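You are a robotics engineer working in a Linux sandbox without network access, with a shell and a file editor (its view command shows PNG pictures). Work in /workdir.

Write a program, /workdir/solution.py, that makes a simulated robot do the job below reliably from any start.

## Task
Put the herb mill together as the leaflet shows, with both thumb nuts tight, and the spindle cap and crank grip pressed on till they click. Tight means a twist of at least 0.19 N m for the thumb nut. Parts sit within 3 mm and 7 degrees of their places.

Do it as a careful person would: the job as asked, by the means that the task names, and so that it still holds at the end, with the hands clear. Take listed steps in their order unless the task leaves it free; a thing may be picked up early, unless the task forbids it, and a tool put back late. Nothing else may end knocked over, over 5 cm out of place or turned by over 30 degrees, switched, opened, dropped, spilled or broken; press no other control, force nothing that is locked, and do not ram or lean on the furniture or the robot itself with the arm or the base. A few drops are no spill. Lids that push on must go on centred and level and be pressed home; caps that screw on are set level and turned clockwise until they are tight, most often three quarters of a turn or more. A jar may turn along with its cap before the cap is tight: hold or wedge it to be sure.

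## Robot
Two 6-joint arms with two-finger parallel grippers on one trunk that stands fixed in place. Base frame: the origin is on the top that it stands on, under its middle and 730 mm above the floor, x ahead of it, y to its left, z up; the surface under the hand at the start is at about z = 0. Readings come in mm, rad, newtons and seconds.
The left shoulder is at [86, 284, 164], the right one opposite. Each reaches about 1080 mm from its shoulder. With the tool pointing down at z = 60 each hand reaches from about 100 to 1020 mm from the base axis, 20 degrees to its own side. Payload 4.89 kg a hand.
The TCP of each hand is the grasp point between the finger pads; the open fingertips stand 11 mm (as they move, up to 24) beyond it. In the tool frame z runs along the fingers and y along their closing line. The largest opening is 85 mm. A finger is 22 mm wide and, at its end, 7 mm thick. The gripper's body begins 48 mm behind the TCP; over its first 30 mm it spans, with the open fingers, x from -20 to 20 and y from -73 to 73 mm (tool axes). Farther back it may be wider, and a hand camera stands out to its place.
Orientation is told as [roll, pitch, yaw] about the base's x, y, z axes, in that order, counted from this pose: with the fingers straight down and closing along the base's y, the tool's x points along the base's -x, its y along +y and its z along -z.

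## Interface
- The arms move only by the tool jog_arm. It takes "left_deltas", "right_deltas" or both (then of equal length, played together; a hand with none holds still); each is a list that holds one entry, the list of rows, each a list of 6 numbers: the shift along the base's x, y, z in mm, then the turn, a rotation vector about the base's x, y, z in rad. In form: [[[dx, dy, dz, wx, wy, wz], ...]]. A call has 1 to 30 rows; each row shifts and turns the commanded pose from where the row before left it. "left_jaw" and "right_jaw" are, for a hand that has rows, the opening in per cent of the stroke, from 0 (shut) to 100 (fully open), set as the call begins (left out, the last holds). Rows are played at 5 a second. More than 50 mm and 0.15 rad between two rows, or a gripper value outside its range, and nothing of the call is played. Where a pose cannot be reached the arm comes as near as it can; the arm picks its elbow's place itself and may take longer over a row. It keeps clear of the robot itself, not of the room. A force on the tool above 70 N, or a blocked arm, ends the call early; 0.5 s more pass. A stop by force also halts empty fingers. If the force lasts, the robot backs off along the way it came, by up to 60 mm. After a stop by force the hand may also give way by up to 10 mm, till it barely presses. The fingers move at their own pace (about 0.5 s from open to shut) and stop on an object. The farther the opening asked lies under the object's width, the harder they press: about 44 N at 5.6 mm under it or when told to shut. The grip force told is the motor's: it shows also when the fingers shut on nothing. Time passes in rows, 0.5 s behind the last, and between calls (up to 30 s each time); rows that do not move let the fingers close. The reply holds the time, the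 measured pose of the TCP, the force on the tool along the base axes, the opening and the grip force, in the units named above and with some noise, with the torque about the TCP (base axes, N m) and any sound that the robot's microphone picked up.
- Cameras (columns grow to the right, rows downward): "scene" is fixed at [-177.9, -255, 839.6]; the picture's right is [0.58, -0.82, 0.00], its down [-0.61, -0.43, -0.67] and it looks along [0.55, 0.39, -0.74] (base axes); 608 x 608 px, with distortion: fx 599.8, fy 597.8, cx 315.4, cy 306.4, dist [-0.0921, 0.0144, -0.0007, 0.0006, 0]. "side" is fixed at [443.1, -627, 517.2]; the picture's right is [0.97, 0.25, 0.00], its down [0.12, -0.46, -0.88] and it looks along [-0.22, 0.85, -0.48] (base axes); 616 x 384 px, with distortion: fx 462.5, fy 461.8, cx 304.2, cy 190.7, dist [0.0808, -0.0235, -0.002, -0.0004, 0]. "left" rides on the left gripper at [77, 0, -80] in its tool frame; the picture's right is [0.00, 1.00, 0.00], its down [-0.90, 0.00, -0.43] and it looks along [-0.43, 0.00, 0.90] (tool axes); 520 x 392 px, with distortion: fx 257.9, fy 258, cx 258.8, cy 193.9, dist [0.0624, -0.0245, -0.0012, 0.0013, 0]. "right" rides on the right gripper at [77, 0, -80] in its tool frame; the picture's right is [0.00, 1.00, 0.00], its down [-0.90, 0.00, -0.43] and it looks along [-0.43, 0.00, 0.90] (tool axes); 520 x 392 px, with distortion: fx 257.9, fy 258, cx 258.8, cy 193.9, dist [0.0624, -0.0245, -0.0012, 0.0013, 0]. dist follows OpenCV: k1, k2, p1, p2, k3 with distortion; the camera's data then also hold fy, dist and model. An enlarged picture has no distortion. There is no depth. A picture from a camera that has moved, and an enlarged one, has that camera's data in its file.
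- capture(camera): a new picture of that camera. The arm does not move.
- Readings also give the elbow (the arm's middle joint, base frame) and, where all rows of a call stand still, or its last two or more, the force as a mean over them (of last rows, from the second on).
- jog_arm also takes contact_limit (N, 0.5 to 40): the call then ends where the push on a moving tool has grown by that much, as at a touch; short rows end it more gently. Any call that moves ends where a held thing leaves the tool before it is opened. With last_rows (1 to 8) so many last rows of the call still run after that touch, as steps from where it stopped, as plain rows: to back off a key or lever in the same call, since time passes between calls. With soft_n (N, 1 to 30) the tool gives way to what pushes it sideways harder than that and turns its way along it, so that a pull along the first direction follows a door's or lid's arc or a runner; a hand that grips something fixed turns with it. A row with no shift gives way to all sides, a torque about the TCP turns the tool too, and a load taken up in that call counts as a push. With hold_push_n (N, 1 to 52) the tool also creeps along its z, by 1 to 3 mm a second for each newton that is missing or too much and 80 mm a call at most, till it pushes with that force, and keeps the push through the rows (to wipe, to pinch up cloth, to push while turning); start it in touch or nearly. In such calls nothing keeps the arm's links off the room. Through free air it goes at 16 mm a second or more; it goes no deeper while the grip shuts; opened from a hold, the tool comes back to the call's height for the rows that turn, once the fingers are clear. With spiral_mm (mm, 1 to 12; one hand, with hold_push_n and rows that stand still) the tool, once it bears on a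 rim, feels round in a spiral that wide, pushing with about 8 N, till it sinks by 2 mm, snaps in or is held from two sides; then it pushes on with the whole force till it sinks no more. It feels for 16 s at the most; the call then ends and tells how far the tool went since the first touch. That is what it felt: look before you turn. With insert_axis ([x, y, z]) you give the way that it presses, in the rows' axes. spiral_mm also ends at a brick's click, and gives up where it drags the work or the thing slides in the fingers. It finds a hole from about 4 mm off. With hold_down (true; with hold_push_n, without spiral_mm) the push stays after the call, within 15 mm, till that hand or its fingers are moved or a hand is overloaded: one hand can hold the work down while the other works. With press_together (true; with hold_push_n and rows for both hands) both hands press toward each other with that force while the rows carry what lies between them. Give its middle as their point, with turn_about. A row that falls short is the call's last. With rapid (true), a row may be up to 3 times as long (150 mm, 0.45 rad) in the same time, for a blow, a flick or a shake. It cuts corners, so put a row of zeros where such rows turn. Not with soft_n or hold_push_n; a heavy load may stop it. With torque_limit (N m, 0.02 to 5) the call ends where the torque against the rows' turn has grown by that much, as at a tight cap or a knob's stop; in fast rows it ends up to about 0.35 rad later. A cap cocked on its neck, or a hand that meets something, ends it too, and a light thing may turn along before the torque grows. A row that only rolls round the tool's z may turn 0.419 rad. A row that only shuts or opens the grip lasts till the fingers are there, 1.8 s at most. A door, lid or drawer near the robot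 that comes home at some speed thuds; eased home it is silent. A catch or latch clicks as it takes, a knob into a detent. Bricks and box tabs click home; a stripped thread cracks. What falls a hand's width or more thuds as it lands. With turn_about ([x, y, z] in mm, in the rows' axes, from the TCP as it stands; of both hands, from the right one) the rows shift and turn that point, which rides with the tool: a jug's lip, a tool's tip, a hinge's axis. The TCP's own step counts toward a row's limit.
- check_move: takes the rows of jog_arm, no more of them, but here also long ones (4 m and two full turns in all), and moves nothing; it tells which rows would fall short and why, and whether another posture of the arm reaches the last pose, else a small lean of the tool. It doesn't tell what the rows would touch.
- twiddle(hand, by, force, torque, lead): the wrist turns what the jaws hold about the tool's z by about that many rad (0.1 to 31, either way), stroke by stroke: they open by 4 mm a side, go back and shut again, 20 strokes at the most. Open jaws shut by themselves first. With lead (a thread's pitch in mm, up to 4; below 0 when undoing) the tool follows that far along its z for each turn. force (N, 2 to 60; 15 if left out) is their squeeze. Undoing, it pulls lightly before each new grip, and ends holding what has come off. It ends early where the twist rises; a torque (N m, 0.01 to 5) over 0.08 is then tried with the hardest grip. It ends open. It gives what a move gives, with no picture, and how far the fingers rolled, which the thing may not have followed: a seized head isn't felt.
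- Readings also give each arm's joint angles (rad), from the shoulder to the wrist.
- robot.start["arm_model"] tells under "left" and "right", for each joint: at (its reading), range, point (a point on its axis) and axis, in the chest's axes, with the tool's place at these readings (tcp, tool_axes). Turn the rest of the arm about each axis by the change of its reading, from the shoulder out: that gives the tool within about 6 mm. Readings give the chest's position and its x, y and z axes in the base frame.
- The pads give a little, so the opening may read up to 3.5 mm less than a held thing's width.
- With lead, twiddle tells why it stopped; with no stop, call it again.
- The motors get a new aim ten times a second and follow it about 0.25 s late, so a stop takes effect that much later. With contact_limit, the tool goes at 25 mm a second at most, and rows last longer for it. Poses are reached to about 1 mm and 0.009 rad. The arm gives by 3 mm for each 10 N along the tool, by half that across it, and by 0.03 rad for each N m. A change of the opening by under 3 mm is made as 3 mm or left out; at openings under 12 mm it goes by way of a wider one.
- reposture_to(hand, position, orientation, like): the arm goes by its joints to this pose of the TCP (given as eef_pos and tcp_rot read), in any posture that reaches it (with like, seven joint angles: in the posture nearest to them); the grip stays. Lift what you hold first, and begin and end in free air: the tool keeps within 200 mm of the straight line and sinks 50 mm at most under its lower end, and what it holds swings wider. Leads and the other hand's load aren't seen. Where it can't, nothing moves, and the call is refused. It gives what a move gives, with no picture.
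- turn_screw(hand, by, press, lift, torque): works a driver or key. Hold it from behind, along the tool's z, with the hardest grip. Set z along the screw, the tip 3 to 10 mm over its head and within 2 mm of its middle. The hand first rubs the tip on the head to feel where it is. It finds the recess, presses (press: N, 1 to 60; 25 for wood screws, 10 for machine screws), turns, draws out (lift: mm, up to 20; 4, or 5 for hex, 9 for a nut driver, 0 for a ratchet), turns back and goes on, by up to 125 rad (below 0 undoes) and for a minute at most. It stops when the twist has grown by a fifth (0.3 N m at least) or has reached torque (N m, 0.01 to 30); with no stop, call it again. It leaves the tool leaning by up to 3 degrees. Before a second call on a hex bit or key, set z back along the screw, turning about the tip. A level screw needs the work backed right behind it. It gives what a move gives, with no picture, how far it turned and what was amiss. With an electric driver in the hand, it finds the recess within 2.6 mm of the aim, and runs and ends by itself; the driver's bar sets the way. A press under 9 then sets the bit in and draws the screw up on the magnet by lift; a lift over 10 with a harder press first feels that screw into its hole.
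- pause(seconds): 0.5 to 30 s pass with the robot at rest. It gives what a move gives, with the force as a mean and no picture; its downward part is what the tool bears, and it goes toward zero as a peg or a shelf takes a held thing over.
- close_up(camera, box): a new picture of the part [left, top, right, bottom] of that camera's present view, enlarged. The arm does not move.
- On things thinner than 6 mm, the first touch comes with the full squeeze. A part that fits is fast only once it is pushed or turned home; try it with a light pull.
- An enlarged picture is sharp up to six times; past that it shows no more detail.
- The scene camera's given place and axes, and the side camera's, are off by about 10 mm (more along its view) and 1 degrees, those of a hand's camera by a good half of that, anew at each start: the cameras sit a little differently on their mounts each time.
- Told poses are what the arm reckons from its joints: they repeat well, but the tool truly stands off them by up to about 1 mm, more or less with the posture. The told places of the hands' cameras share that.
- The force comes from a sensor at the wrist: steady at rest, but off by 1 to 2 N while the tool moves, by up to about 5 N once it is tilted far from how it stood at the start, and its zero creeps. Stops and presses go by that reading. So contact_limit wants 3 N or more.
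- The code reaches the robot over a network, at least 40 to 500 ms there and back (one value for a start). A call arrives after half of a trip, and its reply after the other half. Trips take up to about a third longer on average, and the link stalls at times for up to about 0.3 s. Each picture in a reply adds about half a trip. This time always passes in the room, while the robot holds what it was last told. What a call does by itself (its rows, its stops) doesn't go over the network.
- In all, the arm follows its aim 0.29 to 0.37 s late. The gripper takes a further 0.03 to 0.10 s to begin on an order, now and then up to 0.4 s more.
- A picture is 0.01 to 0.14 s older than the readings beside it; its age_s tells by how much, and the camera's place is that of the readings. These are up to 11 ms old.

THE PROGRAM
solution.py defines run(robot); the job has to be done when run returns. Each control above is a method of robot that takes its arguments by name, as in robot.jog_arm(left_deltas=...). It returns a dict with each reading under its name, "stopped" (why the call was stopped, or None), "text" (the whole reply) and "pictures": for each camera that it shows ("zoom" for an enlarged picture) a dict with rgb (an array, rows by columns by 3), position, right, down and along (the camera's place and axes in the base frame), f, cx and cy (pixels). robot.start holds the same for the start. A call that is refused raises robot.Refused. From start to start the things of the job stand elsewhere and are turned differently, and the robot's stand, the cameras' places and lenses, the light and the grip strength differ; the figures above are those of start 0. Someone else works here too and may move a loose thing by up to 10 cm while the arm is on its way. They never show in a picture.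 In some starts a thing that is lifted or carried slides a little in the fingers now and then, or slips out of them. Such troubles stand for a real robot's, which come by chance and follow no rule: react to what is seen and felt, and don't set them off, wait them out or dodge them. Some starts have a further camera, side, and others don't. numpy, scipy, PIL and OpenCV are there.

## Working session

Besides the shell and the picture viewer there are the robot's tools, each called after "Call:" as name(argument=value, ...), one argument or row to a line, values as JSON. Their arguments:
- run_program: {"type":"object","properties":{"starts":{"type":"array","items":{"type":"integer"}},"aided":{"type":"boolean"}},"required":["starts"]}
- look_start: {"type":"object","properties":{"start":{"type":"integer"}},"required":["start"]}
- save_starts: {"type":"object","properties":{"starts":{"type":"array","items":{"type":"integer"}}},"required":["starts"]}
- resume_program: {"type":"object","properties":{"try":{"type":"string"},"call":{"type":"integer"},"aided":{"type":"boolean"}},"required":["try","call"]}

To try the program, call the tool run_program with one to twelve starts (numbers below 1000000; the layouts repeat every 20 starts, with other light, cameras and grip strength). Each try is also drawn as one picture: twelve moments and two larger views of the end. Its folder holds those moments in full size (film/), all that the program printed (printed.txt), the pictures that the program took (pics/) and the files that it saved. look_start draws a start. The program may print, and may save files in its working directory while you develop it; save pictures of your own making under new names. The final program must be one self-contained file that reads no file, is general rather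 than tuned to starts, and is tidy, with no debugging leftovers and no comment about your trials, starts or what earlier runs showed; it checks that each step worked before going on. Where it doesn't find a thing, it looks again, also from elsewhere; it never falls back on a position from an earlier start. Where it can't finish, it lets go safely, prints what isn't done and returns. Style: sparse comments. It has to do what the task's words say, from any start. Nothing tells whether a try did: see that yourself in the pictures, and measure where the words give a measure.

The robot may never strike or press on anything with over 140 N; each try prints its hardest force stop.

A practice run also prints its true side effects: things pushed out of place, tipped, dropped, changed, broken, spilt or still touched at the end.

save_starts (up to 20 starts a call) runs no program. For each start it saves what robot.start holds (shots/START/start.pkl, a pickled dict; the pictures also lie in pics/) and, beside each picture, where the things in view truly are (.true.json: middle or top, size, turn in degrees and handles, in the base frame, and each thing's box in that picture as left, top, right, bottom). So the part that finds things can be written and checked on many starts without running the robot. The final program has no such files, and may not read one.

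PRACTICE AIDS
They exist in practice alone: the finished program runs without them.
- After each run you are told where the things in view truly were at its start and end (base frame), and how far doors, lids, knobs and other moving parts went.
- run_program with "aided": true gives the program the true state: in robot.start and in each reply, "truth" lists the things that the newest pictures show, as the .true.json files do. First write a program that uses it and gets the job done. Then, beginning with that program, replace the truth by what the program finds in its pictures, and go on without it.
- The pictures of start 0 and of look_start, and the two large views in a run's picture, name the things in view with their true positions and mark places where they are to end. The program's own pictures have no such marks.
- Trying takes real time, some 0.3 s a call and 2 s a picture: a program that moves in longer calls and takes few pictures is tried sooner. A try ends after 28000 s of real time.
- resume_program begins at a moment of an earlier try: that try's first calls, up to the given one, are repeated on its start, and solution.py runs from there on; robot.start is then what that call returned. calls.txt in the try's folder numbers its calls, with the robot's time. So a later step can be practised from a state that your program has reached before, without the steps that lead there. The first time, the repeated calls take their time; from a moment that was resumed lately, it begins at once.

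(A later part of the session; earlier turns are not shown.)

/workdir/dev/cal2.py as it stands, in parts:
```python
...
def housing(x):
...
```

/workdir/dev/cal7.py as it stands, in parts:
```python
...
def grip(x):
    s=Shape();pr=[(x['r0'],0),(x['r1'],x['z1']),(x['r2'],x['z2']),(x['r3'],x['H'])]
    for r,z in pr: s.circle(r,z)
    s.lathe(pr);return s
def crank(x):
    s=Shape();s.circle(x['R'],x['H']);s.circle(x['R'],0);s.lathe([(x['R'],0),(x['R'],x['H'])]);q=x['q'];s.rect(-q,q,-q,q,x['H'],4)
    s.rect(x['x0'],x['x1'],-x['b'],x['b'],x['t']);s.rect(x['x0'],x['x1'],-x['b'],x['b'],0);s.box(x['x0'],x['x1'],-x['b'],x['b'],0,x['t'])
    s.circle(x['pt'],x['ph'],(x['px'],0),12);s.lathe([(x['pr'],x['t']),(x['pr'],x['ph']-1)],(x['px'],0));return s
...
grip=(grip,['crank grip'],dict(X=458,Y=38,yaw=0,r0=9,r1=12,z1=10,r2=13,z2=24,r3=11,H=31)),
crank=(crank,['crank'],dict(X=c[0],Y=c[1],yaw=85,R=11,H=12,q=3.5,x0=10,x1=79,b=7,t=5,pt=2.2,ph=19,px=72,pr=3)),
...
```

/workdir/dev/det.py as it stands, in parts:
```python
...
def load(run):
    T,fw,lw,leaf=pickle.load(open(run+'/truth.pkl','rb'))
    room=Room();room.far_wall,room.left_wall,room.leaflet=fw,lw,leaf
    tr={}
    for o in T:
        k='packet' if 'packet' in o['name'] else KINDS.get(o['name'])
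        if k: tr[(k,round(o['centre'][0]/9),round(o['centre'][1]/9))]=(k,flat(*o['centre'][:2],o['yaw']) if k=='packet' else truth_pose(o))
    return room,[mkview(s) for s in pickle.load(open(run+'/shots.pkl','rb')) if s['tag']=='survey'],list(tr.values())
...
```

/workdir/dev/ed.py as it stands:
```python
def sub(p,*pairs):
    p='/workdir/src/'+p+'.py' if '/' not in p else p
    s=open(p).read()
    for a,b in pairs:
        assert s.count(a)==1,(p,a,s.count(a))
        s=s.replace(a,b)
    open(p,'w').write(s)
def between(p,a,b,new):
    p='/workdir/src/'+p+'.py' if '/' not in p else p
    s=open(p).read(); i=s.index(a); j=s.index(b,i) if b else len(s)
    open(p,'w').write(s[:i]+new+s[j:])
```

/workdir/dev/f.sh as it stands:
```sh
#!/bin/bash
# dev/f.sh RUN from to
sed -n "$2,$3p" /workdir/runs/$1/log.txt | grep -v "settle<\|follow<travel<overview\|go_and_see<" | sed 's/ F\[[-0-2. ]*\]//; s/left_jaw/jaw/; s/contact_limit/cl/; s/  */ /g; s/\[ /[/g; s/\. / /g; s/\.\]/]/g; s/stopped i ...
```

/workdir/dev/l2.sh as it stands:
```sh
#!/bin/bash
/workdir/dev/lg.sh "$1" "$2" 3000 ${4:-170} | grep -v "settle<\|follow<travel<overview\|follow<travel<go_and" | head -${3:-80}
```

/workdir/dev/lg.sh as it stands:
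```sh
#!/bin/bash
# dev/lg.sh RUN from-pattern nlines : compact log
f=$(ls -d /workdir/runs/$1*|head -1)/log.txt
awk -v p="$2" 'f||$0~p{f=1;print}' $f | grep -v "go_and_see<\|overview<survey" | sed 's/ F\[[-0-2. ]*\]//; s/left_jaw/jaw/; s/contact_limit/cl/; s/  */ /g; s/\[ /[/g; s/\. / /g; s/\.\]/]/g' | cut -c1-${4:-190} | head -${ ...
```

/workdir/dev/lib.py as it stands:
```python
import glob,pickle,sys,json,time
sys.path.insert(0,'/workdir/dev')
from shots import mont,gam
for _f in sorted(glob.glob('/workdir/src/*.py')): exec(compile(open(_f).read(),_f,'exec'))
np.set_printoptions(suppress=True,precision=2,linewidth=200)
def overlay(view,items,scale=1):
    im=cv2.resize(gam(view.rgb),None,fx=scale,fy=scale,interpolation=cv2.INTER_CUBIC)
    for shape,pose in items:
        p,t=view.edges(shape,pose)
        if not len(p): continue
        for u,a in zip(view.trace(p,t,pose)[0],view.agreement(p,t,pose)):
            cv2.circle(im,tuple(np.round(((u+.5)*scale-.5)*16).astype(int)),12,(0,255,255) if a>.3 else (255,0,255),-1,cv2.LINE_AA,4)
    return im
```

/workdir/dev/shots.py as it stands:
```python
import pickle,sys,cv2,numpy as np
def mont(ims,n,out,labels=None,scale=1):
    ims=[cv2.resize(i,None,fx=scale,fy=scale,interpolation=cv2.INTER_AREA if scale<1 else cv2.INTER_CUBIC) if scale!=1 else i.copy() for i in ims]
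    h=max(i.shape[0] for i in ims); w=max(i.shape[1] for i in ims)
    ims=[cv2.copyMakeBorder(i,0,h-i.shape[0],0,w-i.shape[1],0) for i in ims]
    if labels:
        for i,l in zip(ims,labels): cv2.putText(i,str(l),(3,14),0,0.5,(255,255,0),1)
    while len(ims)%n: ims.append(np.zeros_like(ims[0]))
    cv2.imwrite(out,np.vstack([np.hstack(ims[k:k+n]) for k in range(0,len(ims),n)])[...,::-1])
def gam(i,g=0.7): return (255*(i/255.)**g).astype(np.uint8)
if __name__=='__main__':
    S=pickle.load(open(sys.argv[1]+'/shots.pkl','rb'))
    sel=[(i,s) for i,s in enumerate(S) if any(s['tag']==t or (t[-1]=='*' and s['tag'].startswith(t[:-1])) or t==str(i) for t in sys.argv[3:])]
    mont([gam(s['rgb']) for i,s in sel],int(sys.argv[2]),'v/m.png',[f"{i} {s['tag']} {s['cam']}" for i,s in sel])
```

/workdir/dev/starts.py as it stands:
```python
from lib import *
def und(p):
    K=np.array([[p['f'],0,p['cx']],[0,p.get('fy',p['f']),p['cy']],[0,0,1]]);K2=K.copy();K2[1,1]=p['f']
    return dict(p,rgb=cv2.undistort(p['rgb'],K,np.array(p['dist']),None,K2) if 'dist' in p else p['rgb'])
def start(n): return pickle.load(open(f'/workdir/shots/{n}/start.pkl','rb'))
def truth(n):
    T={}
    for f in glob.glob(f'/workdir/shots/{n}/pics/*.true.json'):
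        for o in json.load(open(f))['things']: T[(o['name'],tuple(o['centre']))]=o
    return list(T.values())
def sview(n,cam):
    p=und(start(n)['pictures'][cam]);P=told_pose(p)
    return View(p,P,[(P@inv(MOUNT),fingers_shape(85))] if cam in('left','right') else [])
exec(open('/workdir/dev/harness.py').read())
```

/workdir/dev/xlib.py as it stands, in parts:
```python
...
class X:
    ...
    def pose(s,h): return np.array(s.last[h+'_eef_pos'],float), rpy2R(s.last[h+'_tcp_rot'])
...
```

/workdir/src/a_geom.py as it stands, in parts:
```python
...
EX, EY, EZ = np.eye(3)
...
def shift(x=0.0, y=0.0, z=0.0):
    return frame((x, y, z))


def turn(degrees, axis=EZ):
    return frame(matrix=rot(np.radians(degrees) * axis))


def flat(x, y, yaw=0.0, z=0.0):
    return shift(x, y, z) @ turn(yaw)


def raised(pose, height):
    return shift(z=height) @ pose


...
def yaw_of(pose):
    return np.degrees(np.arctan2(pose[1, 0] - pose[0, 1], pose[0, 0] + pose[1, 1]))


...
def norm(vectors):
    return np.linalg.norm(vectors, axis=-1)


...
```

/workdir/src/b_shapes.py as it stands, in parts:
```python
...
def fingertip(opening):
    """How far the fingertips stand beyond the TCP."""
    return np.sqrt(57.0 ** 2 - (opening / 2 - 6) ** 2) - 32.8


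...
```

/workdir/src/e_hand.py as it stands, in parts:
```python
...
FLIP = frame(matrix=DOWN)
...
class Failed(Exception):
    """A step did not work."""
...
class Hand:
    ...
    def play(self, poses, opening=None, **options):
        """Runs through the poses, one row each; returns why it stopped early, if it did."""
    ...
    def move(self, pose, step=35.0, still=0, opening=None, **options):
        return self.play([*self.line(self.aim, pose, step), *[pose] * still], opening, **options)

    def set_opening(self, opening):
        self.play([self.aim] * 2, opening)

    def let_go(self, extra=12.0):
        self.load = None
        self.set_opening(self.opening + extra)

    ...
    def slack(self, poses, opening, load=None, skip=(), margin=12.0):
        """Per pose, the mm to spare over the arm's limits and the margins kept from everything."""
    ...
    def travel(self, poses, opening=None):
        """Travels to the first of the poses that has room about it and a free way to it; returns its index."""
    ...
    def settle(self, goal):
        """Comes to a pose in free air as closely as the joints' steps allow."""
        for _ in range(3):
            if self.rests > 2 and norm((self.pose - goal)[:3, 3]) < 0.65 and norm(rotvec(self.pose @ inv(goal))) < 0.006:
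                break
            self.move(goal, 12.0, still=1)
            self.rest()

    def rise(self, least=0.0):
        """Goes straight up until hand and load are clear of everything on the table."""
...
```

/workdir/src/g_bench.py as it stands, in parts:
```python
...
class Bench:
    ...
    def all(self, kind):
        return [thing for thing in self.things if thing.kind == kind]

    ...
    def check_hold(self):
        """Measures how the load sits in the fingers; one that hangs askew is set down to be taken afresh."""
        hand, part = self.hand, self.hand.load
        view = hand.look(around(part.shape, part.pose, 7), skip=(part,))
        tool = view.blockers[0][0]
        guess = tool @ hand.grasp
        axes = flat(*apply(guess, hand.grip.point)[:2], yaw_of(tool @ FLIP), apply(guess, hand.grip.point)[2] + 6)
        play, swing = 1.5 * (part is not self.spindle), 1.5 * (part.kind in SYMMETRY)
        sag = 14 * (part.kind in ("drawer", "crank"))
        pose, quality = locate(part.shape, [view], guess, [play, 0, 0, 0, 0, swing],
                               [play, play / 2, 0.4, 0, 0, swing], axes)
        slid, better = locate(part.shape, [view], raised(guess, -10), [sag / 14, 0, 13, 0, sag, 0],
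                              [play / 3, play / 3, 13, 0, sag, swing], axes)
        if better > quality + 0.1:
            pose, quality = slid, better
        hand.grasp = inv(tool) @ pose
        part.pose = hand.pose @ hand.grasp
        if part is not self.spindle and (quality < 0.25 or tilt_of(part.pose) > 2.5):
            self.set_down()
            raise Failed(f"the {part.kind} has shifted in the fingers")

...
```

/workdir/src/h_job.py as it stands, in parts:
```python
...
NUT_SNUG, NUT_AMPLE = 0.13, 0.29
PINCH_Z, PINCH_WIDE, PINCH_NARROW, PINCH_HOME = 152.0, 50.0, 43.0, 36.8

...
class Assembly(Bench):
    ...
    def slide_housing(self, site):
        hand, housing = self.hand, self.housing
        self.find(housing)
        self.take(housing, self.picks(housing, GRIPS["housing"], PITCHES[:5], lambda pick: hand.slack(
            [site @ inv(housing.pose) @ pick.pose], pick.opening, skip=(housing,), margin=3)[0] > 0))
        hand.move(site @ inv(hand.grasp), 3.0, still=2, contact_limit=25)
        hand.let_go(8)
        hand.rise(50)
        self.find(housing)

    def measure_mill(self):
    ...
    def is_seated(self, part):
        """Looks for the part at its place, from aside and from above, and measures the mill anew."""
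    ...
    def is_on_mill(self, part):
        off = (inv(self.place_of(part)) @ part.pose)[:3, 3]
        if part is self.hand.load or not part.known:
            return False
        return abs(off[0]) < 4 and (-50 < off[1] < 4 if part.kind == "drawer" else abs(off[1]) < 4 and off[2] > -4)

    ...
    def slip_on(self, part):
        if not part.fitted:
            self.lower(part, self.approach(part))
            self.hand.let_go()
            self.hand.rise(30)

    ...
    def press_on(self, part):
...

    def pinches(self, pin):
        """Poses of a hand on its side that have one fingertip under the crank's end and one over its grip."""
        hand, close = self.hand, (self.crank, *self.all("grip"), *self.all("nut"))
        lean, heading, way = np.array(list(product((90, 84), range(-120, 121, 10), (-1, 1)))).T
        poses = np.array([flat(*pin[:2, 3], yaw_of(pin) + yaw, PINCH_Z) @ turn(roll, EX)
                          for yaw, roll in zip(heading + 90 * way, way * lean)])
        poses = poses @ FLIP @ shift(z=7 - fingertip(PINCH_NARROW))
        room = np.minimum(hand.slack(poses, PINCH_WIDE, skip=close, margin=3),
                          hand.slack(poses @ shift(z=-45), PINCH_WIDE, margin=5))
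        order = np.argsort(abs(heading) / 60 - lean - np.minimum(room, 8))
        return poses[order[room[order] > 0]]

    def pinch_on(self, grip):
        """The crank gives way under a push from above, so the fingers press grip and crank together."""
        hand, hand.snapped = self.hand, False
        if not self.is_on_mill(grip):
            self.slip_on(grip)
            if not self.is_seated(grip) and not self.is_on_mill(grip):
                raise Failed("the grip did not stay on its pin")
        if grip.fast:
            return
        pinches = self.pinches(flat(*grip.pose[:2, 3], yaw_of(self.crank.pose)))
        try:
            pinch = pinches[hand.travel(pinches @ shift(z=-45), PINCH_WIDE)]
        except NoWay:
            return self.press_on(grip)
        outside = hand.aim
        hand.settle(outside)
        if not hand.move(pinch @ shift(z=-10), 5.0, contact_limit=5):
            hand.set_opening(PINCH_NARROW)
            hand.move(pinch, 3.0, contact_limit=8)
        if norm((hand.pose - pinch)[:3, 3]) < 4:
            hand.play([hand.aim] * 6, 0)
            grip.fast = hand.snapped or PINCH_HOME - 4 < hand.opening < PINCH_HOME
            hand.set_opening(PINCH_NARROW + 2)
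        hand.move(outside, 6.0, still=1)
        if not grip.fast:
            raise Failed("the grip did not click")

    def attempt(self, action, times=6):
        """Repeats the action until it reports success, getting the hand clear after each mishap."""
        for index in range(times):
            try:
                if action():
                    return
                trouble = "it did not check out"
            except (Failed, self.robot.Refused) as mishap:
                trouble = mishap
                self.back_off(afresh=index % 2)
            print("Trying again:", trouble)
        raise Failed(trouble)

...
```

```bash
cd /workdir && ls runs | tail -20; cat dev/dry.py
```

```text
022_start6
023_start6
024_start6
025_start6
026_start6
027_start6
028_start0
028_start6
029_start13
029_start20
029_start3
029_start4
030_start1
030_start10
030_start2
030_start23
030_start33
030_start5
030_start7
030_start8
"""dry run with perfect vision and a kinematic robot: python3 dev/dry.py [-v] n..."""
import sys, io, contextlib
sys.path.insert(0, '/workdir/dev')
exec(open('/workdir/dev/lib.py').read()); exec(open('/workdir/dev/starts.py').read().replace('from lib import *', ''))
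import traceback
VERB = '-v' in sys.argv
def scatter(room, rng):
    old = room.things; room.things = [t for t in old if t.kind == 'packet']; ly = room.leaflet[1, 3]
    order = ['housing', 'stand', 'drawer', 'hopper', 'crank', 'ring', 'cone', 'grip', 'nut', 'cap', 'spring']
    for t in sorted([t for t in old if t.kind in order], key=lambda t: order.index(t.kind)):
        for k in range(5000):
            box = dict(housing=((130, ly - 100), (420, ly + 110)), stand=((340, ly + 30), (540, ly + 290))).get(t.kind, ((30, room.left_wall - 760), (570, room.left_wall - 95)))
            t.pose = flat(*rng.uniform(*box), rng.uniform(-180, 180)); b = placed(t.pose, t.shape.balls); d = norm(b[:, :2] - (60, 420))
            if room.thing_gaps(b) > 20 and room.fixed_gaps(b) > 25 and d.min() > 120 and d.max() < 760 and norm(b[:, :2]).min() > 110 and (t.kind != 'stand' or room.fixed_gaps(b) > 45): break
        room.things.append(t)
        if t.kind == 'stand': room.things.append(Thing('spindle', raised(t.pose, 4)))
class Dry:
    class Refused(Exception): pass
    def __init__(s, n):
        seed = n; n = n % 20; s.start = start(n); T = truth(n); s.room = room_from_truth(T); s.r = {k: v for k, v in s.start.items() if k not in ('pictures', 'arm_model')}
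        s.r['text'] = ''; s.r['stopped'] = None; s.held = None; s.calls = 0; s.notes = []; s.worst = (99, '')
        s.P = {h: frame(s.r[h + '_eef_pos'], Rotation.from_euler('xyz', s.r[h + '_tcp_rot']).as_matrix() @ DOWN) for h in ('left', 'right')}
        s.home = {id(t): t.pose.copy() for t in s.room.things}; s.tw = 0
        if not any(t.kind == 'stand' for t in s.room.things): s.room.things.append(Thing('stand', raised(s.one('spindle').pose, -4)))
        for o in T:
            if 'packet' in o['name']: s.room.things.append(Thing('packet', flat(*o['centre'][:2], 0)))
        if seed >= 20: scatter(s.room, np.random.default_rng(seed))
    def one(s, k): return [t for t in s.room.things if t.kind == k][0]
    def jog_arm(s, **k):
        r = s.r = dict(s.r); s.calls += 1; r['text'] = ''; r['stopped'] = None
        for h in ('left', 'right'):
            if h + '_deltas' not in k: continue
            rows = k[h + '_deltas'][0]; assert 1 <= len(rows) <= 30
            if h + '_jaw' in k:
                w = k[h + '_jaw'] * .85
                if callers(2, 1) == 'pinch_on' and w == 0: w = 35.5
                elif w == 0 and h == 'left' and not s.held:
                    tip = apply(s.P[h], (0, 0, 20))
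                    c = [(norm(apply(t.pose, g.point) - tip), i, g) for i, t in enumerate(s.room.things) for g in GRIPS.get(t.kind, ())]
                    d, i, g = min(c)
                    if s.room.things[i].kind == 'nut' and callers(2, 2) == 'set_opening<regrip': w = g.width
                    elif d < 14: s.held = s.room.things[i]; s.g = inv(s.P[h]) @ s.held.pose; w = g.width
                elif s.held and h == 'left' and w > r['left_gripper_width']:
                    t = s.held; s.held = None; H = s.one('housing').pose; loc = (inv(H) @ t.pose)[:3, 3]
                    if t.kind != 'housing' and loc[2] > 6:
                        x, y, z = SEATS[t.kind].place
                        t.pose = t.pose.copy(); t.pose[2, 3] = z
                        if t.kind == 'drawer': t.pose = H @ shift(x, y, z)
                    else: t.pose = flat(*t.pose[:2, 3], yaw_of(t.pose))
                r[h + '_gripper_width'] = w
            for w in np.array(rows):
                assert norm(w[:3]) <= 50 and norm(w[3:]) <= .15, w
                s.P[h] = frame(s.P[h][:3, 3] + w[:3], rot(w[3:]) @ s.P[h][:3, :3])
                if s.held and h == 'left': s.held.pose = s.P[h] @ s.g
            r[h + '_eef_pos'] = list(s.P[h][:3, 3]); r[h + '_tcp_rot'] = list(Rotation.from_matrix(s.P[h][:3, :3] @ DOWN).as_euler('xyz'))
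            r['clock'] = round(r['clock'] + len(rows) * .2 + .9, 1)
            if 'hold_push_n' in k or callers(2, 1) == 'pinch_on' and k.get('left_jaw') == 0:
                r['text'] = 'heard: snap'
                if callers(2, 1) == 'pinch_on':
                    t = s.P[h][:3, 2]; s.notes.append(f"PINCH lean{tilt_of(s.P[h] @ FLIP):.0f} head{wrap(np.degrees(np.arctan2(-t[1], -t[0])) - yaw_of(s.one('crank').pose)):.0f}")
                elif s.held and s.held.kind == 'grip': s.notes.append('NOPINCH')
            if 'torque_limit' in k: r['stopped'] = 'torque'
            r['left_moment'] = [0, 0, .3]
            if VERB: print('   ', s.calls, callers(), s.P[h][:3, 3], np.degrees(r[h + '_tcp_rot']).round(), r[h + '_gripper_width'])
        return r
    def check_move(s, **k): return dict(text='every row is in reach')
    def twiddle(s, **k):
        s.tw += 1; return dict(s.r, stopped='the twist at the wrist rose to the torque asked for')
    def pause(s, **k): return s.r
    def close_up(s, camera, box):
        C = s.P[camera] @ MOUNT; z = 520 / (box[2] - box[0])
        return dict(pictures=dict(zoom=dict(rgb=IMG, position=C[:3, 3], right=C[:3, 0], down=C[:3, 1], along=C[:3, 2], f=258 * z, cx=(258.8 - box[0]) * z, cy=(193.9 - box[1]) * z)))
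IMG = np.zeros((392, 520, 3), np.uint8)
def callers(n=2, k=4):
    out = []; f = sys._getframe(n)
    while f and len(out) < k:
        if f.f_code.co_name not in ('play', 'move', '<lambda>', '<genexpr>', '<listcomp>', 'wrapped', 'once', 'attempt', 'zoom', 'view'): out.append(f.f_code.co_name)
        f = f.f_back
    return '<'.join(out)
NAMES = {id(v): k for k, v in SHAPES.items()}
def _vinit(self, picture, pose, blockers=()):
    self.rgb, self.pose, self.blockers = picture["rgb"], pose, list(blockers)
    self.focal, self.centre = picture["f"], np.array([picture["cx"], picture["cy"]]); self.size = np.array(self.rgb.shape[1::-1])
View.__init__ = _vinit
def locate(shape, views, guess, spans, sigmas=None, axes=None):
    kind = NAMES.get(id(shape))
    if kind is None: return guess, 1.0
    t = min([t for t in R.room.things if t.kind == kind], key=lambda t: norm((t.pose - guess)[:3, 3]))
    if norm((t.pose - guess)[:3, 3]) > max(spans[:3]) * 1.5 + 3: return guess, 0.1
    pose = t.pose.copy()
    per = SYMMETRY.get(kind)
    d = yaw_of(guess) - yaw_of(pose)
    pose = pose @ turn(d - (wrap(d, per) if per else 0))
    n = sum(len(v.edges(shape, pose)[0]) for v in views)
    if n < 40: R.notes.append(f'few({n}):{callers(2,1)}:{kind}')
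    return pose, 0.85
def candidates(kind, views, low, high, is_free):
    return [(flat(*t.pose[:2, 3], yaw_of(t.pose)), 0.95) for t in R.room.things if t.kind == kind and is_free(t.pose[:2, 3])]
def table_ends(view): return R.room.far_wall - 6, R.room.left_wall - 6
def find_leaflet(views, far): return R.room.leaflet, 1.0
def traced(cls, *names):
    for name in names:
        def make(f, name):
            def wrapped(self, *a, **k):
                kind = getattr(a[0], 'kind', '') if a else ''
                if VERB: print('==', name, kind)
                t = time.process_time(); r = f(self, *a, **k); t = time.process_time() - t
                if name == 'bring_out': R.notes.append(f'out:{kind}>{a[0].pose[0,3]:.0f},{a[0].pose[1,3]:.0f}')
                if name == 'choose_site' and np.abs(r - self.housing.pose).max() > .3: R.notes.append(f'site{six(inv(self.housing.pose) @ r)[[0,1,5]].round()}')
                if name == 'take' and tilt_of(self.hand.pose @ FLIP) > 1: R.notes.append(f'pitch:{kind}:{tilt_of(self.hand.pose @ FLIP):.0f}')
                if t > 8: R.notes.append(f'slow:{name}:{kind}:{t:.0f}')
                return r
            return wrapped
        setattr(cls, name, make(getattr(cls, name), name))
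traced(Assembly, 'choose_site', 'bring_out', 'slide_housing', 'set_down', 'take')
if __name__ == '__main__':
    for n in [int(a) for a in sys.argv[1:] if a != '-v']:
        R = Dry(n); t = time.process_time(); print('---', n)
        try: run(R)
        except Exception: traceback.print_exc(limit=-4)
        print(f'   clock {R.r["clock"]:.0f} calls {R.calls} cpu {time.process_time() - t:.0f}', ' '.join(R.notes), flush=True)
```

```bash
cd /workdir && dev/l2.sh 030_start2 "== pinch_on" 60 | cut -c1-220
```

```text
== pinch_on grip
== slip_on grip
 fit140 inspect<see grip q0.71 d[-0 0.4 0 0 0 0 ] at [457.1 38.6 0 ] yaw 0.0
#578 t975 follow<take<lift l [457 38.8 66.8] [0 -0 -150] w42.0 g0 jaw=49.4 
 fit141 take<lift grip q0.55 d[0.2 -0.2 0 0 0 0 ] at [457.2 38.3 0 ] yaw 0.0
#580 t977 take<lift<fetch l [456.8 38.7 33.9] [0 -0 -150] w42.0 g0 cl=7 
#581 t979 set_opening<take<lift l [456.8 38.8 34 ] [0 -0 -150] w25.5 g26 jaw=0 
#582 t980 rise<lift<fetch l [456.7 38.6 73.4] [-0 0 -150] w25.5 g26 
 TRUTH grip [458.0, 39.0, 55.0] yaw -53.0 tilt 0 z [40.0, 71.0]
 fit142 check_hold<lift grip q0.48 d[0.1 0.1 0.1 0 0 0 ] at [456.9 39.3 39.6] yaw 0.1
 fit143 check_hold<lift grip q0.48 d[0.2 0.2 10.1 0 0 0 ] at [456.9 39.3 39.6] yaw 0.1
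#585 t984 follow<travel<approach l [359.7 149.2 194.5] [0 -0 -146] w25.5 g26 
 TRUTH grip [360.0, 149.0, 176.0] yaw -49.0 tilt 1 z [161.0, 192.0]
 fit144 check_hold<approach grip q0.54 d[-0 0 0 0 0 -0] at [359.7 149.5 160.6] yaw 4.2
 fit145 check_hold<approach grip q0.54 d[0 0 10.1 0 0 -0 ] at [359.8 149.5 160.6] yaw 4.2
 fit146 approach<slip_on housing q0.69 d[-0.8 -0.8 -0 -0 0 0.2] at [300.2 107.4 -0.3] yaw 34.4
#588 t987 lower<slip_on<pinch_on l [359.4 148.9 170.4] [0 -0 -146] w25.5 g26 cl=4 
 TRUTH crank [330.0, 128.0, 142.0] yaw 34.0 tilt 5 z [129.0, 156.0]
 TRUTH grip [360.0, 149.0, 152.0] yaw -49.0 tilt 1 z [136.0, 168.0]
#589 t988 set_opening<let_go<slip_on l [360.4 149.2 170.4] [0 -0 -146] w37.5 g0 jaw=44.1 
 TRUTH grip [361.0, 150.0, 152.0] yaw -49.0 tilt 5 z [136.0, 169.0]
#590 t989 rise<slip_on<pinch_on l [360.5 149.1 199.5] [0 -0 -146] w37.5 g0 
== is_seated grip
 fit147 measure_mill<is_seated housing q0.78 d[-0.3 -0.1 -0 -0 0 -0.1] at [300.3 108.3 -0.3] yaw 34.2
 fit148 is_seated<pinch_on grip q0.52 d[0.9 0.1 -1 0.1 0.6 0 ] at [360.5 149.6 136.5] yaw 34.2
 fit149 is_seated<pinch_on grip q0.56 d[0.4 -0.1 -30.3 -0.4 2 -0 ] at [360.3 149.2 136.2] yaw 34.2
 -> True
#601 t1002 follow<travel<pinch_on l [374.7 95.3 225.4] [82 1 10] w50.4 g0 F[-2 3 -0] jaw=58.8 
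#602 t1005 follow<travel<pinch_on l [386.1 96.2 150.8] [90 0 25] w50.4 g0 F[-1 4 -0] jaw=58.8 
#606 t1011 pinch_on<fit<run l [372.6 124.9 150.6] [90 0 25] w50.4 g0 F[-1 4 -0] cl=5 stopped in row 7 (left hand): TOUCH
 TRUTH drawer [311.0, 94.0, 29.0] yaw 35.0 tilt 0 z [10.0, 48.0]
 TRUTH spring [301.0, 109.0, 72.0] yaw -144.0 tilt 0 z [66.0, 78.0]
 TRUTH ring [301.0, 109.0, 75.0] yaw 80.0 tilt 0 z [60.0, 90.0]
 TRUTH crank [330.0, 130.0, 143.0] yaw 35.0 tilt 5 z [130.0, 156.0]
 TRUTH nut [352.0, 145.0, 105.0] yaw 98.0 tilt 0 z [94.0, 116.0]
#607 t1013 pinch_on<fit<run l [386.6 95 151 ] [90 0 25] w50.4 g0 F[-1 4 -1] 
!! pinch_on: the grip did not click
#608 t1014 rise<back_off<fit l [386.6 95 150.9] [90 0 25] w50.4 g0 F[-1 4 -1] 
== pinch_on grip
#610 t1015 follow<travel<pinch_on l [385.9 94.9 151.7] [90 0 25] w50.4 g0 F[-1 4 -1] jaw=58.8 
#611 t1018 pinch_on<fit<run l [372.6 125.2 150.9] [90 0 25] w50.4 g0 F[-0 4 -1] cl=5 stopped in row 8 (left hand): TOUCH
#612 t1020 pinch_on<fit<run l [386.3 95 151.3] [90 0 25] w50.4 g0 F[-1 4 -1] 
!! pinch_on: the grip did not click
#613 t1021 rise<back_off<fit l [386.4 95.1 151.2] [90 0 25] w50.4 g0 F[-1 4 -1] 
== pinch_on grip
#615 t1022 follow<travel<pinch_on l [386.4 95.1 151.2] [90 0 25] w50.4 g0 F[-1 4 -1] jaw=58.8 
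#619 t1028 pinch_on<fit<run l [372.3 125.3 151.5] [90 0 25] w50.4 g0 F[-1 4 -1] cl=5 stopped in row 8 (left hand): TOUCH
 TRUTH hopper [301.0, 110.0, 111.0] yaw 34.0 tilt 0 z [90.0, 132.0]
#620 t1030 pinch_on<fit<run l [386.4 94.7 151.7] [90 0 25] w50.4 g0 F[-2 4 -1] 
!! pinch_on: the grip did not click
#621 t1032 rise<back_off<fit l [386.4 94.8 151.6] [90 0 25] w50.4 g0 F[-2 4 -1] 
== pinch_on grip
#623 t1033 follow<travel<pinch_on l [386.4 94.8 151.6] [90 0 25] w50.4 g0 F[-1 4 -1] jaw=58.8 
#627 t1039 pinch_on<fit<run l [372.5 125.5 152.2] [90 0 25] w50.4 g0 F[-0 3 -0] cl=5 stopped in row 8 (left hand): TOUCH
#628 t1041 pinch_on<fit<run l [385.1 95.2 152 ] [90 0 25] w50.4 g0 F[-2 4 -0] 
!! pinch_on: the grip did not click
#629 t1042 rise<back_off<fit l [385.1 95.2 152 ] [90 0 25] w50.4 g0 F[-2 4 -0] 
== pinch_on grip
#631 t1044 follow<travel<pinch_on l [385.1 95.2 152 ] [90 0 25] w50.4 g0 F[-2 4 -0] jaw=58.8 
#632 t1046 pinch_on<fit<run l [372.2 125 151.9] [90 0 25] w50.4 g0 F[-0 3 -1] cl=5 stopped in row 7 (left hand): TOUCH
```

```bash
cd /workdir && python3 - <<'EOF'
import sys; sys.path.insert(0,'/workdir/dev')
from ed import *
between('h_job','    def pinches(self, pin):','    def attempt(self','''    def pinches(self, pin):
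        """Poses of a hand on its side that have one fingertip under the crank's end and one over its grip."""
        hand, close = self.hand, (self.crank, *self.all("grip"), *self.all("nut"))
        lean, heading, way = np.array(list(product((90, 84), range(-110, 111, 10), (-1, 1)))).T
        poses = np.array([flat(*pin[:2, 3], yaw_of(pin) + yaw, PINCH_Z) @ turn(roll, EX)
                          for yaw, roll in zip(heading + 90 * way, way * lean)])
        poses = poses @ FLIP @ shift(z=7 - fingertip(PINCH_NARROW))
        room = np.minimum(hand.slack(poses, PINCH_WIDE, skip=close, margin=3),
                          hand.slack(shift(*PINCH_RUN * pin[:3, 0]) @ poses, PINCH_WIDE, margin=5))
        order = np.argsort(abs(heading) / 60 - lean - np.minimum(room, 8))
        return poses[order[room[order] > 0]]

    def pinch(self, grip):
        """Slides in along the crank, narrowing in time to pass over the nut, and shuts; tells if the grip clicked."""
        hand, pin = self.hand, flat(*grip.pose[:2, 3], yaw_of(self.crank.pose))
        pinches, out = self.pinches(pin), pin[:3, 0]
        pinch = pinches[hand.travel(shift(*PINCH_RUN * out) @ pinches, PINCH_WIDE)]
        outside, inside = hand.aim, raised(pinch, 2.5)
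        hand.settle(outside)
        hand.snapped = False
        if not hand.move(shift(*(10 + 4 * np.arccos(-out @ pinch[:3, 2])) * out) @ pinch, 5.0, contact_limit=5):
            hand.play([raised(hand.aim, 2.5)] * 2, PINCH_NARROW)
            hand.move(inside, 3.0, contact_limit=8)
            outside = raised(outside, 2.5)
        if norm((hand.pose - inside)[:3, 3]) < 4:
            hand.play([hand.aim] * 6, 0)
            grip.fast = hand.snapped or PINCH_HOME - 4 < hand.opening < PINCH_HOME
            hand.set_opening(PINCH_NARROW + 2)
        hand.move(outside, 6.0, still=1)
        return grip.fast

    def pinch_on(self, grip):
        """The crank gives way under a push from above, so the fingers press grip and crank together if they can."""
        if not self.is_on_mill(grip):
            self.slip_on(grip)
            if not self.is_seated(grip) and not self.is_on_mill(grip):
                raise Failed("the grip did not stay on its pin")
        with suppress(NoWay):
            if grip.fast or self.pinch(grip):
                return
        if self.is_seated(grip) or self.is_on_mill(grip):
            self.press_on(grip)

''')
sub('h_job',('PINCH_Z, PINCH_WIDE, PINCH_NARROW, PINCH_HOME = 152.0, 50.0, 43.0, 36.8','PINCH_Z, PINCH_RUN, PINCH_WIDE, PINCH_NARROW, PINCH_HOME = 152.0, 36.0, 50.0, 43.0, 36.8'),
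('''        hand.let_go(8)
        hand.rise(50)
''','''        hand.let_go(8)
        housing.pose = flat(*housing.pose[:2, 3], yaw_of(housing.pose))
        hand.rise(50)
'''))
sub('g_bench',('play, swing = 1.5 * (part is not self.spindle), 1.5','play, swing = 1.5 * (part.kind not in ("spindle", "spring")), 1.5'))
EOF
python3 - <<'EOF'
import json,glob
for n in (3,1,6):
    T=json.load(open(glob.glob(f'/workdir/shots/{n}/pics/*scene.true.json')[0]))
    T=T if isinstance(T,list) else T.get('things',T)
    for o in T:
        if 'leaf' in o['name'] or 'stand' in o['name'] or 'packet' in o['name']: print(n,o)
EOF
cat dev/starts.py; cat dev/lib.py
```

```text
3 {'name': 'leaflet', 'centre': [534.0, 115.0, 133.0], 'size': [420.0, 193.0, 265.0], 'yaw': -90.0, 'tilt': 0, 'foot_top_z': [0.0, 265.0], 'box': [427, 151, 638, 560]}
3 {'name': 'spindle stand', 'centre': [375.0, 211.0, 15.0], 'size': [55.0, 55.0, 30.0], 'yaw': -59.0, 'tilt': 0, 'foot_top_z': [0.0, 30.0], 'box': [417, 279, 468, 324]}
1 {'name': 'cornflower tea packet', 'centre': [460.0, -272.0, 10.0], 'size': [42.0, 70.0, 20.0], 'yaw': -90.0, 'tilt': 0, 'foot_top_z': [0.0, 20.0], 'box': [462, 472, 480, 486]}
1 {'name': 'leaflet', 'centre': [625.0, 81.0, 133.0], 'size': [420.0, 193.0, 265.0], 'yaw': -92.0, 'tilt': 0, 'foot_top_z': [0.0, 265.0], 'box': [386, 149, 558, 405]}
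1 {'name': 'spindle stand', 'centre': [427.0, 273.0, 15.0], 'size': [55.0, 55.0, 30.0], 'yaw': -111.0, 'tilt': 0, 'foot_top_z': [0.0, 30.0], 'box': [336, 255, 361, 281]}
1 {'name': 'marigold tea packet', 'centre': [360.0, -272.0, 10.0], 'size': [42.0, 70.0, 20.0], 'yaw': -90.0, 'tilt': 0, 'foot_top_z': [0.0, 20.0], 'box': [413, 485, 454, 519]}
6 {'name': 'cornflower tea packet', 'centre': [460.0, -222.0, 10.0], 'size': [42.0, 70.0, 20.0], 'yaw': -90.0, 'tilt': 0, 'foot_top_z': [0.0, 20.0], 'box': [470, 427, 529, 465]}
6 {'name': 'leaflet', 'centre': [619.0, 168.0, 133.0], 'size': [420.0, 193.0, 265.0], 'yaw': -87.0, 'tilt': 0, 'foot_top_z': [0.0, 265.0], 'box': [403, 154, 615, 366]}
6 {'name': 'marigold tea packet', 'centre': [360.0, -222.0, 10.0], 'size': [42.0, 70.0, 20.0], 'yaw': -90.0, 'tilt': 0, 'foot_top_z': [0.0, 20.0], 'box': [403, 437, 462, 477]}
6 {'name': 'spindle stand', 'centre': [364.0, 327.0, 15.0], 'size': [55.0, 55.0, 30.0], 'yaw': -62.0, 'tilt': 0, 'foot_top_z': [0.0, 30.0], 'box': [321, 238, 360, 261]}
from lib import *
def und(p):
    K=np.array([[p['f'],0,p['cx']],[0,p.get('fy',p['f']),p['cy']],[0,0,1]]);K2=K.copy();K2[1,1]=p['f']
    return dict(p,rgb=cv2.undistort(p['rgb'],K,np.array(p['dist']),None,K2) if 'dist' in p else p['rgb'])
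def start(n): return pickle.load(open(f'/workdir/shots/{n}/start.pkl','rb'))
def truth(n):
    T={}
    for f in glob.glob(f'/workdir/shots/{n}/pics/*.true.json'):
        for o in json.load(open(f))['things']: T[(o['name'],tuple(o['centre']))]=o
    return list(T.values())
def sview(n,cam):
    p=und(start(n)['pictures'][cam]);P=told_pose(p)
    return View(p,P,[(P@inv(MOUNT),fingers_shape(85))] if cam in('left','right') else [])
exec(open('/workdir/dev/harness.py').read())
import glob,pickle,sys,json,time
sys.path.insert(0,'/workdir/dev')
from shots import mont,gam
for _f in sorted(glob.glob('/workdir/src/*.py')): exec(compile(open(_f).read(),_f,'exec'))
np.set_printoptions(suppress=True,precision=2,linewidth=200)
def overlay(view,items,scale=1):
    im=cv2.resize(gam(view.rgb),None,fx=scale,fy=scale,interpolation=cv2.INTER_CUBIC)
    for shape,pose in items:
        p,t=view.edges(shape,pose)
        if not len(p): continue
        for u,a in zip(view.trace(p,t,pose)[0],view.agreement(p,t,pose)):
            cv2.circle(im,tuple(np.round(((u+.5)*scale-.5)*16).astype(int)),12,(0,255,255) if a>.3 else (255,0,255),-1,cv2.LINE_AA,4)
    return im
```

```bash
cd /workdir && ls runs/030_start23 runs/030_start23/film shots/3/pics; grep -n "" runs/030_start23/printed.txt | head; grep -n "==\|!!" runs/030_start23/log.txt | head -40
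```

```text
runs/030_start23:
calls.txt
film
film.png
fits.pkl
log.txt
pics
printed.txt
solution.py

runs/030_start23/film:
00_0s.png
01_37s.png
02_118s.png
03_170s.png
04_241s.png
05_336s.png
06_514s.png
07_705s.png
08_874s.png
09_1022s.png
10_1265s.png
11_1461s.png

shots/3/pics:
000_left.json
000_left.png
000_left.true.json
000_right.json
000_right.png
000_right.true.json
000_scene.json
000_scene.png
000_scene.true.json
000_side.json
000_side.png
000_side.true.json
1:Trying again: the cone slipped out of the fingers
2:The nut took a twist of 0.24 N m.
3:The nut took a twist of 0.22 N m.
4:The herb mill is together.
17:== survey 
59:== clear_site 
66:== choose_site 
71:== bring_out drawer
83:== set_down 
93:== bring_out nut
105:== set_down 
115:== bring_out nut
124:== set_down 
134:== bring_out cone
143:== set_down 
150:== slide_housing 
167:== clear_site 
174:== choose_site 
179:== bring_out crank
191:== set_down 
200:== slide_in drawer
232:== is_seated drawer
241:== slip_on spindle
263:== is_seated spindle
272:== slip_on spring
297:== is_seated spring
307:== slip_on cone
321:!! slip_on: the cone slipped out of the fingers
323:== slip_on cone
330:== bring_out cone
342:== set_down 
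370:== is_seated cone
380:== slip_on ring
404:== is_seated ring
414:== slip_on hopper
438:== is_seated hopper
448:== screw_on nut
565:== is_seated nut
575:== screw_on nut
695:== is_seated nut
705:== slip_on crank
733:== is_seated crank
743:== pinch_on grip
744:== slip_on grip
```

```bash
cd /workdir && python3 - <<'EOF'
import cv2,numpy as np
a=cv2.imread('runs/030_start23/film/00_0s.png');b=cv2.imread('runs/030_start23/film/11_1461s.png');print(a.shape)
s=cv2.imread('shots/3/pics/000_side.png'); c=cv2.imread('shots/3/pics/000_right.png')
h=420
r=lambda i:cv2.resize(i,None,fx=h/i.shape[0],fy=h/i.shape[0],interpolation=cv2.INTER_AREA)
top=np.hstack([r(a),r(b)]);bot=np.hstack([r(s),r(c)])
w=max(top.shape[1],bot.shape[1]);p=lambda i:np.pad(i,((0,0),(0,w-i.shape[1]),(0,0)))
cv2.imwrite('v/m.png',np.vstack([p(top),p(bot)]))
EOF
dev/f.sh 030_start23 1 16 200; dev/f.sh 030_start23 134 149; dev/f.sh 030_start23 307 356
```

```text
(400, 640, 3)
#1 t2 calibrate<measure_room<run l [407.2 385.7 305.3] [0 0 -0] w85.3 g0 jaw=100 
 TRUTH housing [223.0, 192.0, 52.0] yaw -113.0 tilt 0 z [0.0, 104.0]
 TRUTH drawer [218.0, 417.0, 19.0] yaw -151.0 tilt 0 z [0.0, 38.0]
 TRUTH spindle [375.0, 211.0, 59.0] yaw -59.0 tilt 0 z [4.0, 113.0]
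 TRUTH spring [134.0, 64.0, 6.0] yaw 173.0 tilt 0 z [0.0, 12.0]
 TRUTH cone [54.0, 283.0, 10.0] yaw -97.0 tilt 0 z [0.0, 20.0]
 TRUTH ring [372.0, 321.0, 15.0] yaw 95.0 tilt 0 z [0.0, 30.0]
 TRUTH hopper [352.0, -139.0, 21.0] yaw -86.0 tilt 0 z [0.0, 42.0]
 TRUTH crank [271.0, -71.0, 10.0] yaw 64.0 tilt 0 z [0.0, 19.0]
 TRUTH nut [201.0, 7.0, 11.0] yaw 23.0 tilt 0 z [0.0, 22.0]
 TRUTH nut [78.0, 82.0, 11.0] yaw 19.0 tilt 0 z [0.0, 22.0]
 TRUTH cap [252.0, -146.0, 8.0] yaw -156.0 tilt 0 z [0.0, 15.0]
 TRUTH grip [131.0, -117.0, 16.0] yaw 121.0 tilt 0 z [0.0, 31.0]
 TRUTH stand [375.0, 211.0, 15.0] yaw -59.0 tilt 0 z [0.0, 30.0]
#3 t4 calibrate<measure_room<run r [473.1 -35.3 364.6] [0 0 0] w85.3 g0 right_jaw=100 
#8 t12 follow<travel<measure_room r [390.4 -480.5 253.6] [0 0 0] w85.3 g0 
== bring_out cone
#116 t226 follow<take<lift l [55.7 271.8 53.3] [0 45 -76] w47.2 g0 jaw=55.6 
 fit42 take<lift cone q0.83 d[-0.3 0.2 0 0 0 -0.3] at [53.7 283.9 0 ] yaw 14.1
#118 t230 take<lift<bring_out l [56.6 271.8 23 ] [0 45 -76] w47.2 g0 F[-1 -1 3] cl=7 
#119 t231 set_opening<take<lift l [57 270.1 24.6] [0 45 -76] w31.6 g32 F[-1 -4 8] jaw=0 
#120 t233 rise<lift<bring_out l [56.4 271.9 62.3] [0 45 -76] w31.6 g31 
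 TRUTH cone [54.0, 284.0, 48.0] yaw -97.0 tilt 0 z [38.0, 58.0]
 fit43 check_hold<lift cone q0.83 d[0.1 -1.4 0.6 -0 0 0.1] at [53.4 284.4 38.7] yaw 14.4
 fit44 check_hold<lift cone q0.23 d[0 -0.1 4.1 0 -0 -0.8] at [53 285.6 32.2] yaw 13.5
== set_down 
#123 t241 follow<travel<set_down l [469.7 -142.7 49.1] [0 45 -90] w31.6 g32 F[-2 -3 1] 
 TRUTH cone [470.0, -130.0, 34.0] yaw -111.0 tilt 0 z [24.0, 44.0]
#124 t244 set_down<bring_out<clear_site l [469.5 -142.4 24.6] [0 45 -90] w31.6 g32 F[-1 -3 2] cl=4  TOUCH
 TRUTH cone [470.0, -130.0, 10.0] yaw -111.0 tilt 0 z [0.0, 20.0]
#125 t246 set_opening<let_go<set_down l [469.5 -142.3 24.6] [0 45 -90] w43.5 g0 jaw=51.3 
#126 t248 rise<set_down<bring_out l [468.8 -142.7 54.8] [0 45 -90] w43.5 g0 
== slip_on cone
#270 t504 follow<travel<go_and_see l [403.5 -91.2 82.1] [-0 0 150] w85.3 g0 jaw=100 
 fit84 inspect<see cone q0.85 d[-0.2 0.3 0 0 0 0.3] at [469.4 -129.5 0 ] yaw 0.2
#274 t514 follow<take<lift l [454 -121.3 81.4] [0 0 27] w47.2 g0 jaw=55.6 
#275 t518 follow<take<lift l [468.1 -129.2 55.1] [0 0 90] w47.2 g0 jaw=55.6 
 fit85 take<lift cone q0.68 d[-0.2 0.5 0 0 0 0.5] at [469.3 -129 0 ] yaw 0.7
#277 t521 take<lift<fetch l [467.8 -129 25 ] [0 0 90] w47.2 g0 cl=7 
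#281 t527 set_opening<take<lift l [468.6 -128.9 25.2] [0 0 90] w31.6 g32 jaw=0 
#282 t529 rise<lift<fetch l [468.2 -128.8 64.9] [0 0 90] w0.0 g23  the held thing left the tool; the commanded pose is now the measured one
 TRUTH cone [476.0, -129.0, 10.0] yaw -105.0 tilt 0 z [0.0, 20.0]
!! slip_on: the cone slipped out of the fingers
#283 t530 rise<back_off<fit l [468.2 -128.9 64.9] [0 0 90] w0.0 g22 
== slip_on cone
#286 t539 overview<find<fetch l [468.1 -165.2 195 ] [-0 25 -90] w85.3 g0 
 candidates cone 0.82@476,-128 0.19@543,-307 0.16@485,-157 0.14@474,-163
#292 t546 follow<travel<go_and_see l [476.2 -204.7 82.8] [0 0 -90] w85.3 g0 jaw=100 
 fit87 inspect<see cone q0.83 d[-0.2 -0.9 0 0 0 0.8] at [476.1 -128.5 0 ] yaw 6.1
== bring_out cone
#296 t551 follow<take<lift l [477.1 -133.1 55.1] [-0 15 -84] w47.2 g0 jaw=55.6 
 fit88 take<lift cone q0.74 d[0 -0.1 0 0 0 0.3] at [476.1 -128.6 0 ] yaw 6.4
#298 t554 take<lift<bring_out l [477.1 -133 24.9] [-0 15 -84] w47.2 g0 cl=7 
#302 t560 set_opening<take<lift l [477.1 -133.4 25.7] [0 15 -84] w31.6 g32 jaw=0 
#303 t562 rise<lift<bring_out l [476.8 -133.2 65.1] [-0 15 -84] w31.6 g32 
 TRUTH cone [477.0, -129.0, 49.0] yaw -105.0 tilt 0 z [39.0, 59.0]
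 fit89 check_hold<lift cone q0.74 d[0.1 -0.5 0.4 -0 0 0.7] at [476.1 -128.6 39.6] yaw 6.8
 fit90 check_hold<lift cone q0.75 d[0 -0.4 10.5 -0 0 0.7] at [476.1 -128.5 39.7] yaw 6.7
== set_down 
#306 t568 follow<travel<set_down l [229.6 -74.7 49.9] [0 15 -91] w31.6 g32 
 TRUTH cone [230.0, -71.0, 34.0] yaw -112.0 tilt 0 z [24.0, 44.0]
#307 t572 set_down<bring_out<fetch l [229.6 -74.7 25.5] [0 15 -91] w31.6 g32 cl=4  TOUCH
 TRUTH cone [230.0, -71.0, 10.0] yaw -112.0 tilt 0 z [0.0, 20.0]
#308 t573 set_opening<let_go<set_down l [229.5 -74.7 25.4] [0 15 -91] w43.2 g0 jaw=51.3 
#309 t575 rise<set_down<bring_out l [229.3 -74.6 55.6] [0 15 -91] w43.2 g0 
#311 t577 follow<travel<go_and_see l [228.3 -147.5 82.5] [0 0 -91] w85.3 g0 jaw=100 
 fit91 inspect<see cone q0.84 d[-0.1 0.7 0 0 0 -0.1] at [229.7 -69.5 0 ] yaw -0.2
#315 t582 follow<take<lift l [229.2 -69.1 55.4] [0 0 -90] w47.2 g0 jaw=55.6 
 fit92 take<lift cone q0.72 d[0 -0.3 0 0 0 0.3] at [229.7 -69.8 0 ] yaw 0.1
#317 t586 take<lift<fetch l [229.2 -69.6 25.4] [0 0 -90] w47.2 g0 cl=7 
#318 t587 set_opening<take<lift l [229.2 -69.6 25.6] [0 0 -90] w31.6 g32 jaw=0 
#319 t589 rise<lift<fetch l [229 -69.4 65.4] [0 0 -90] w31.6 g32 
```

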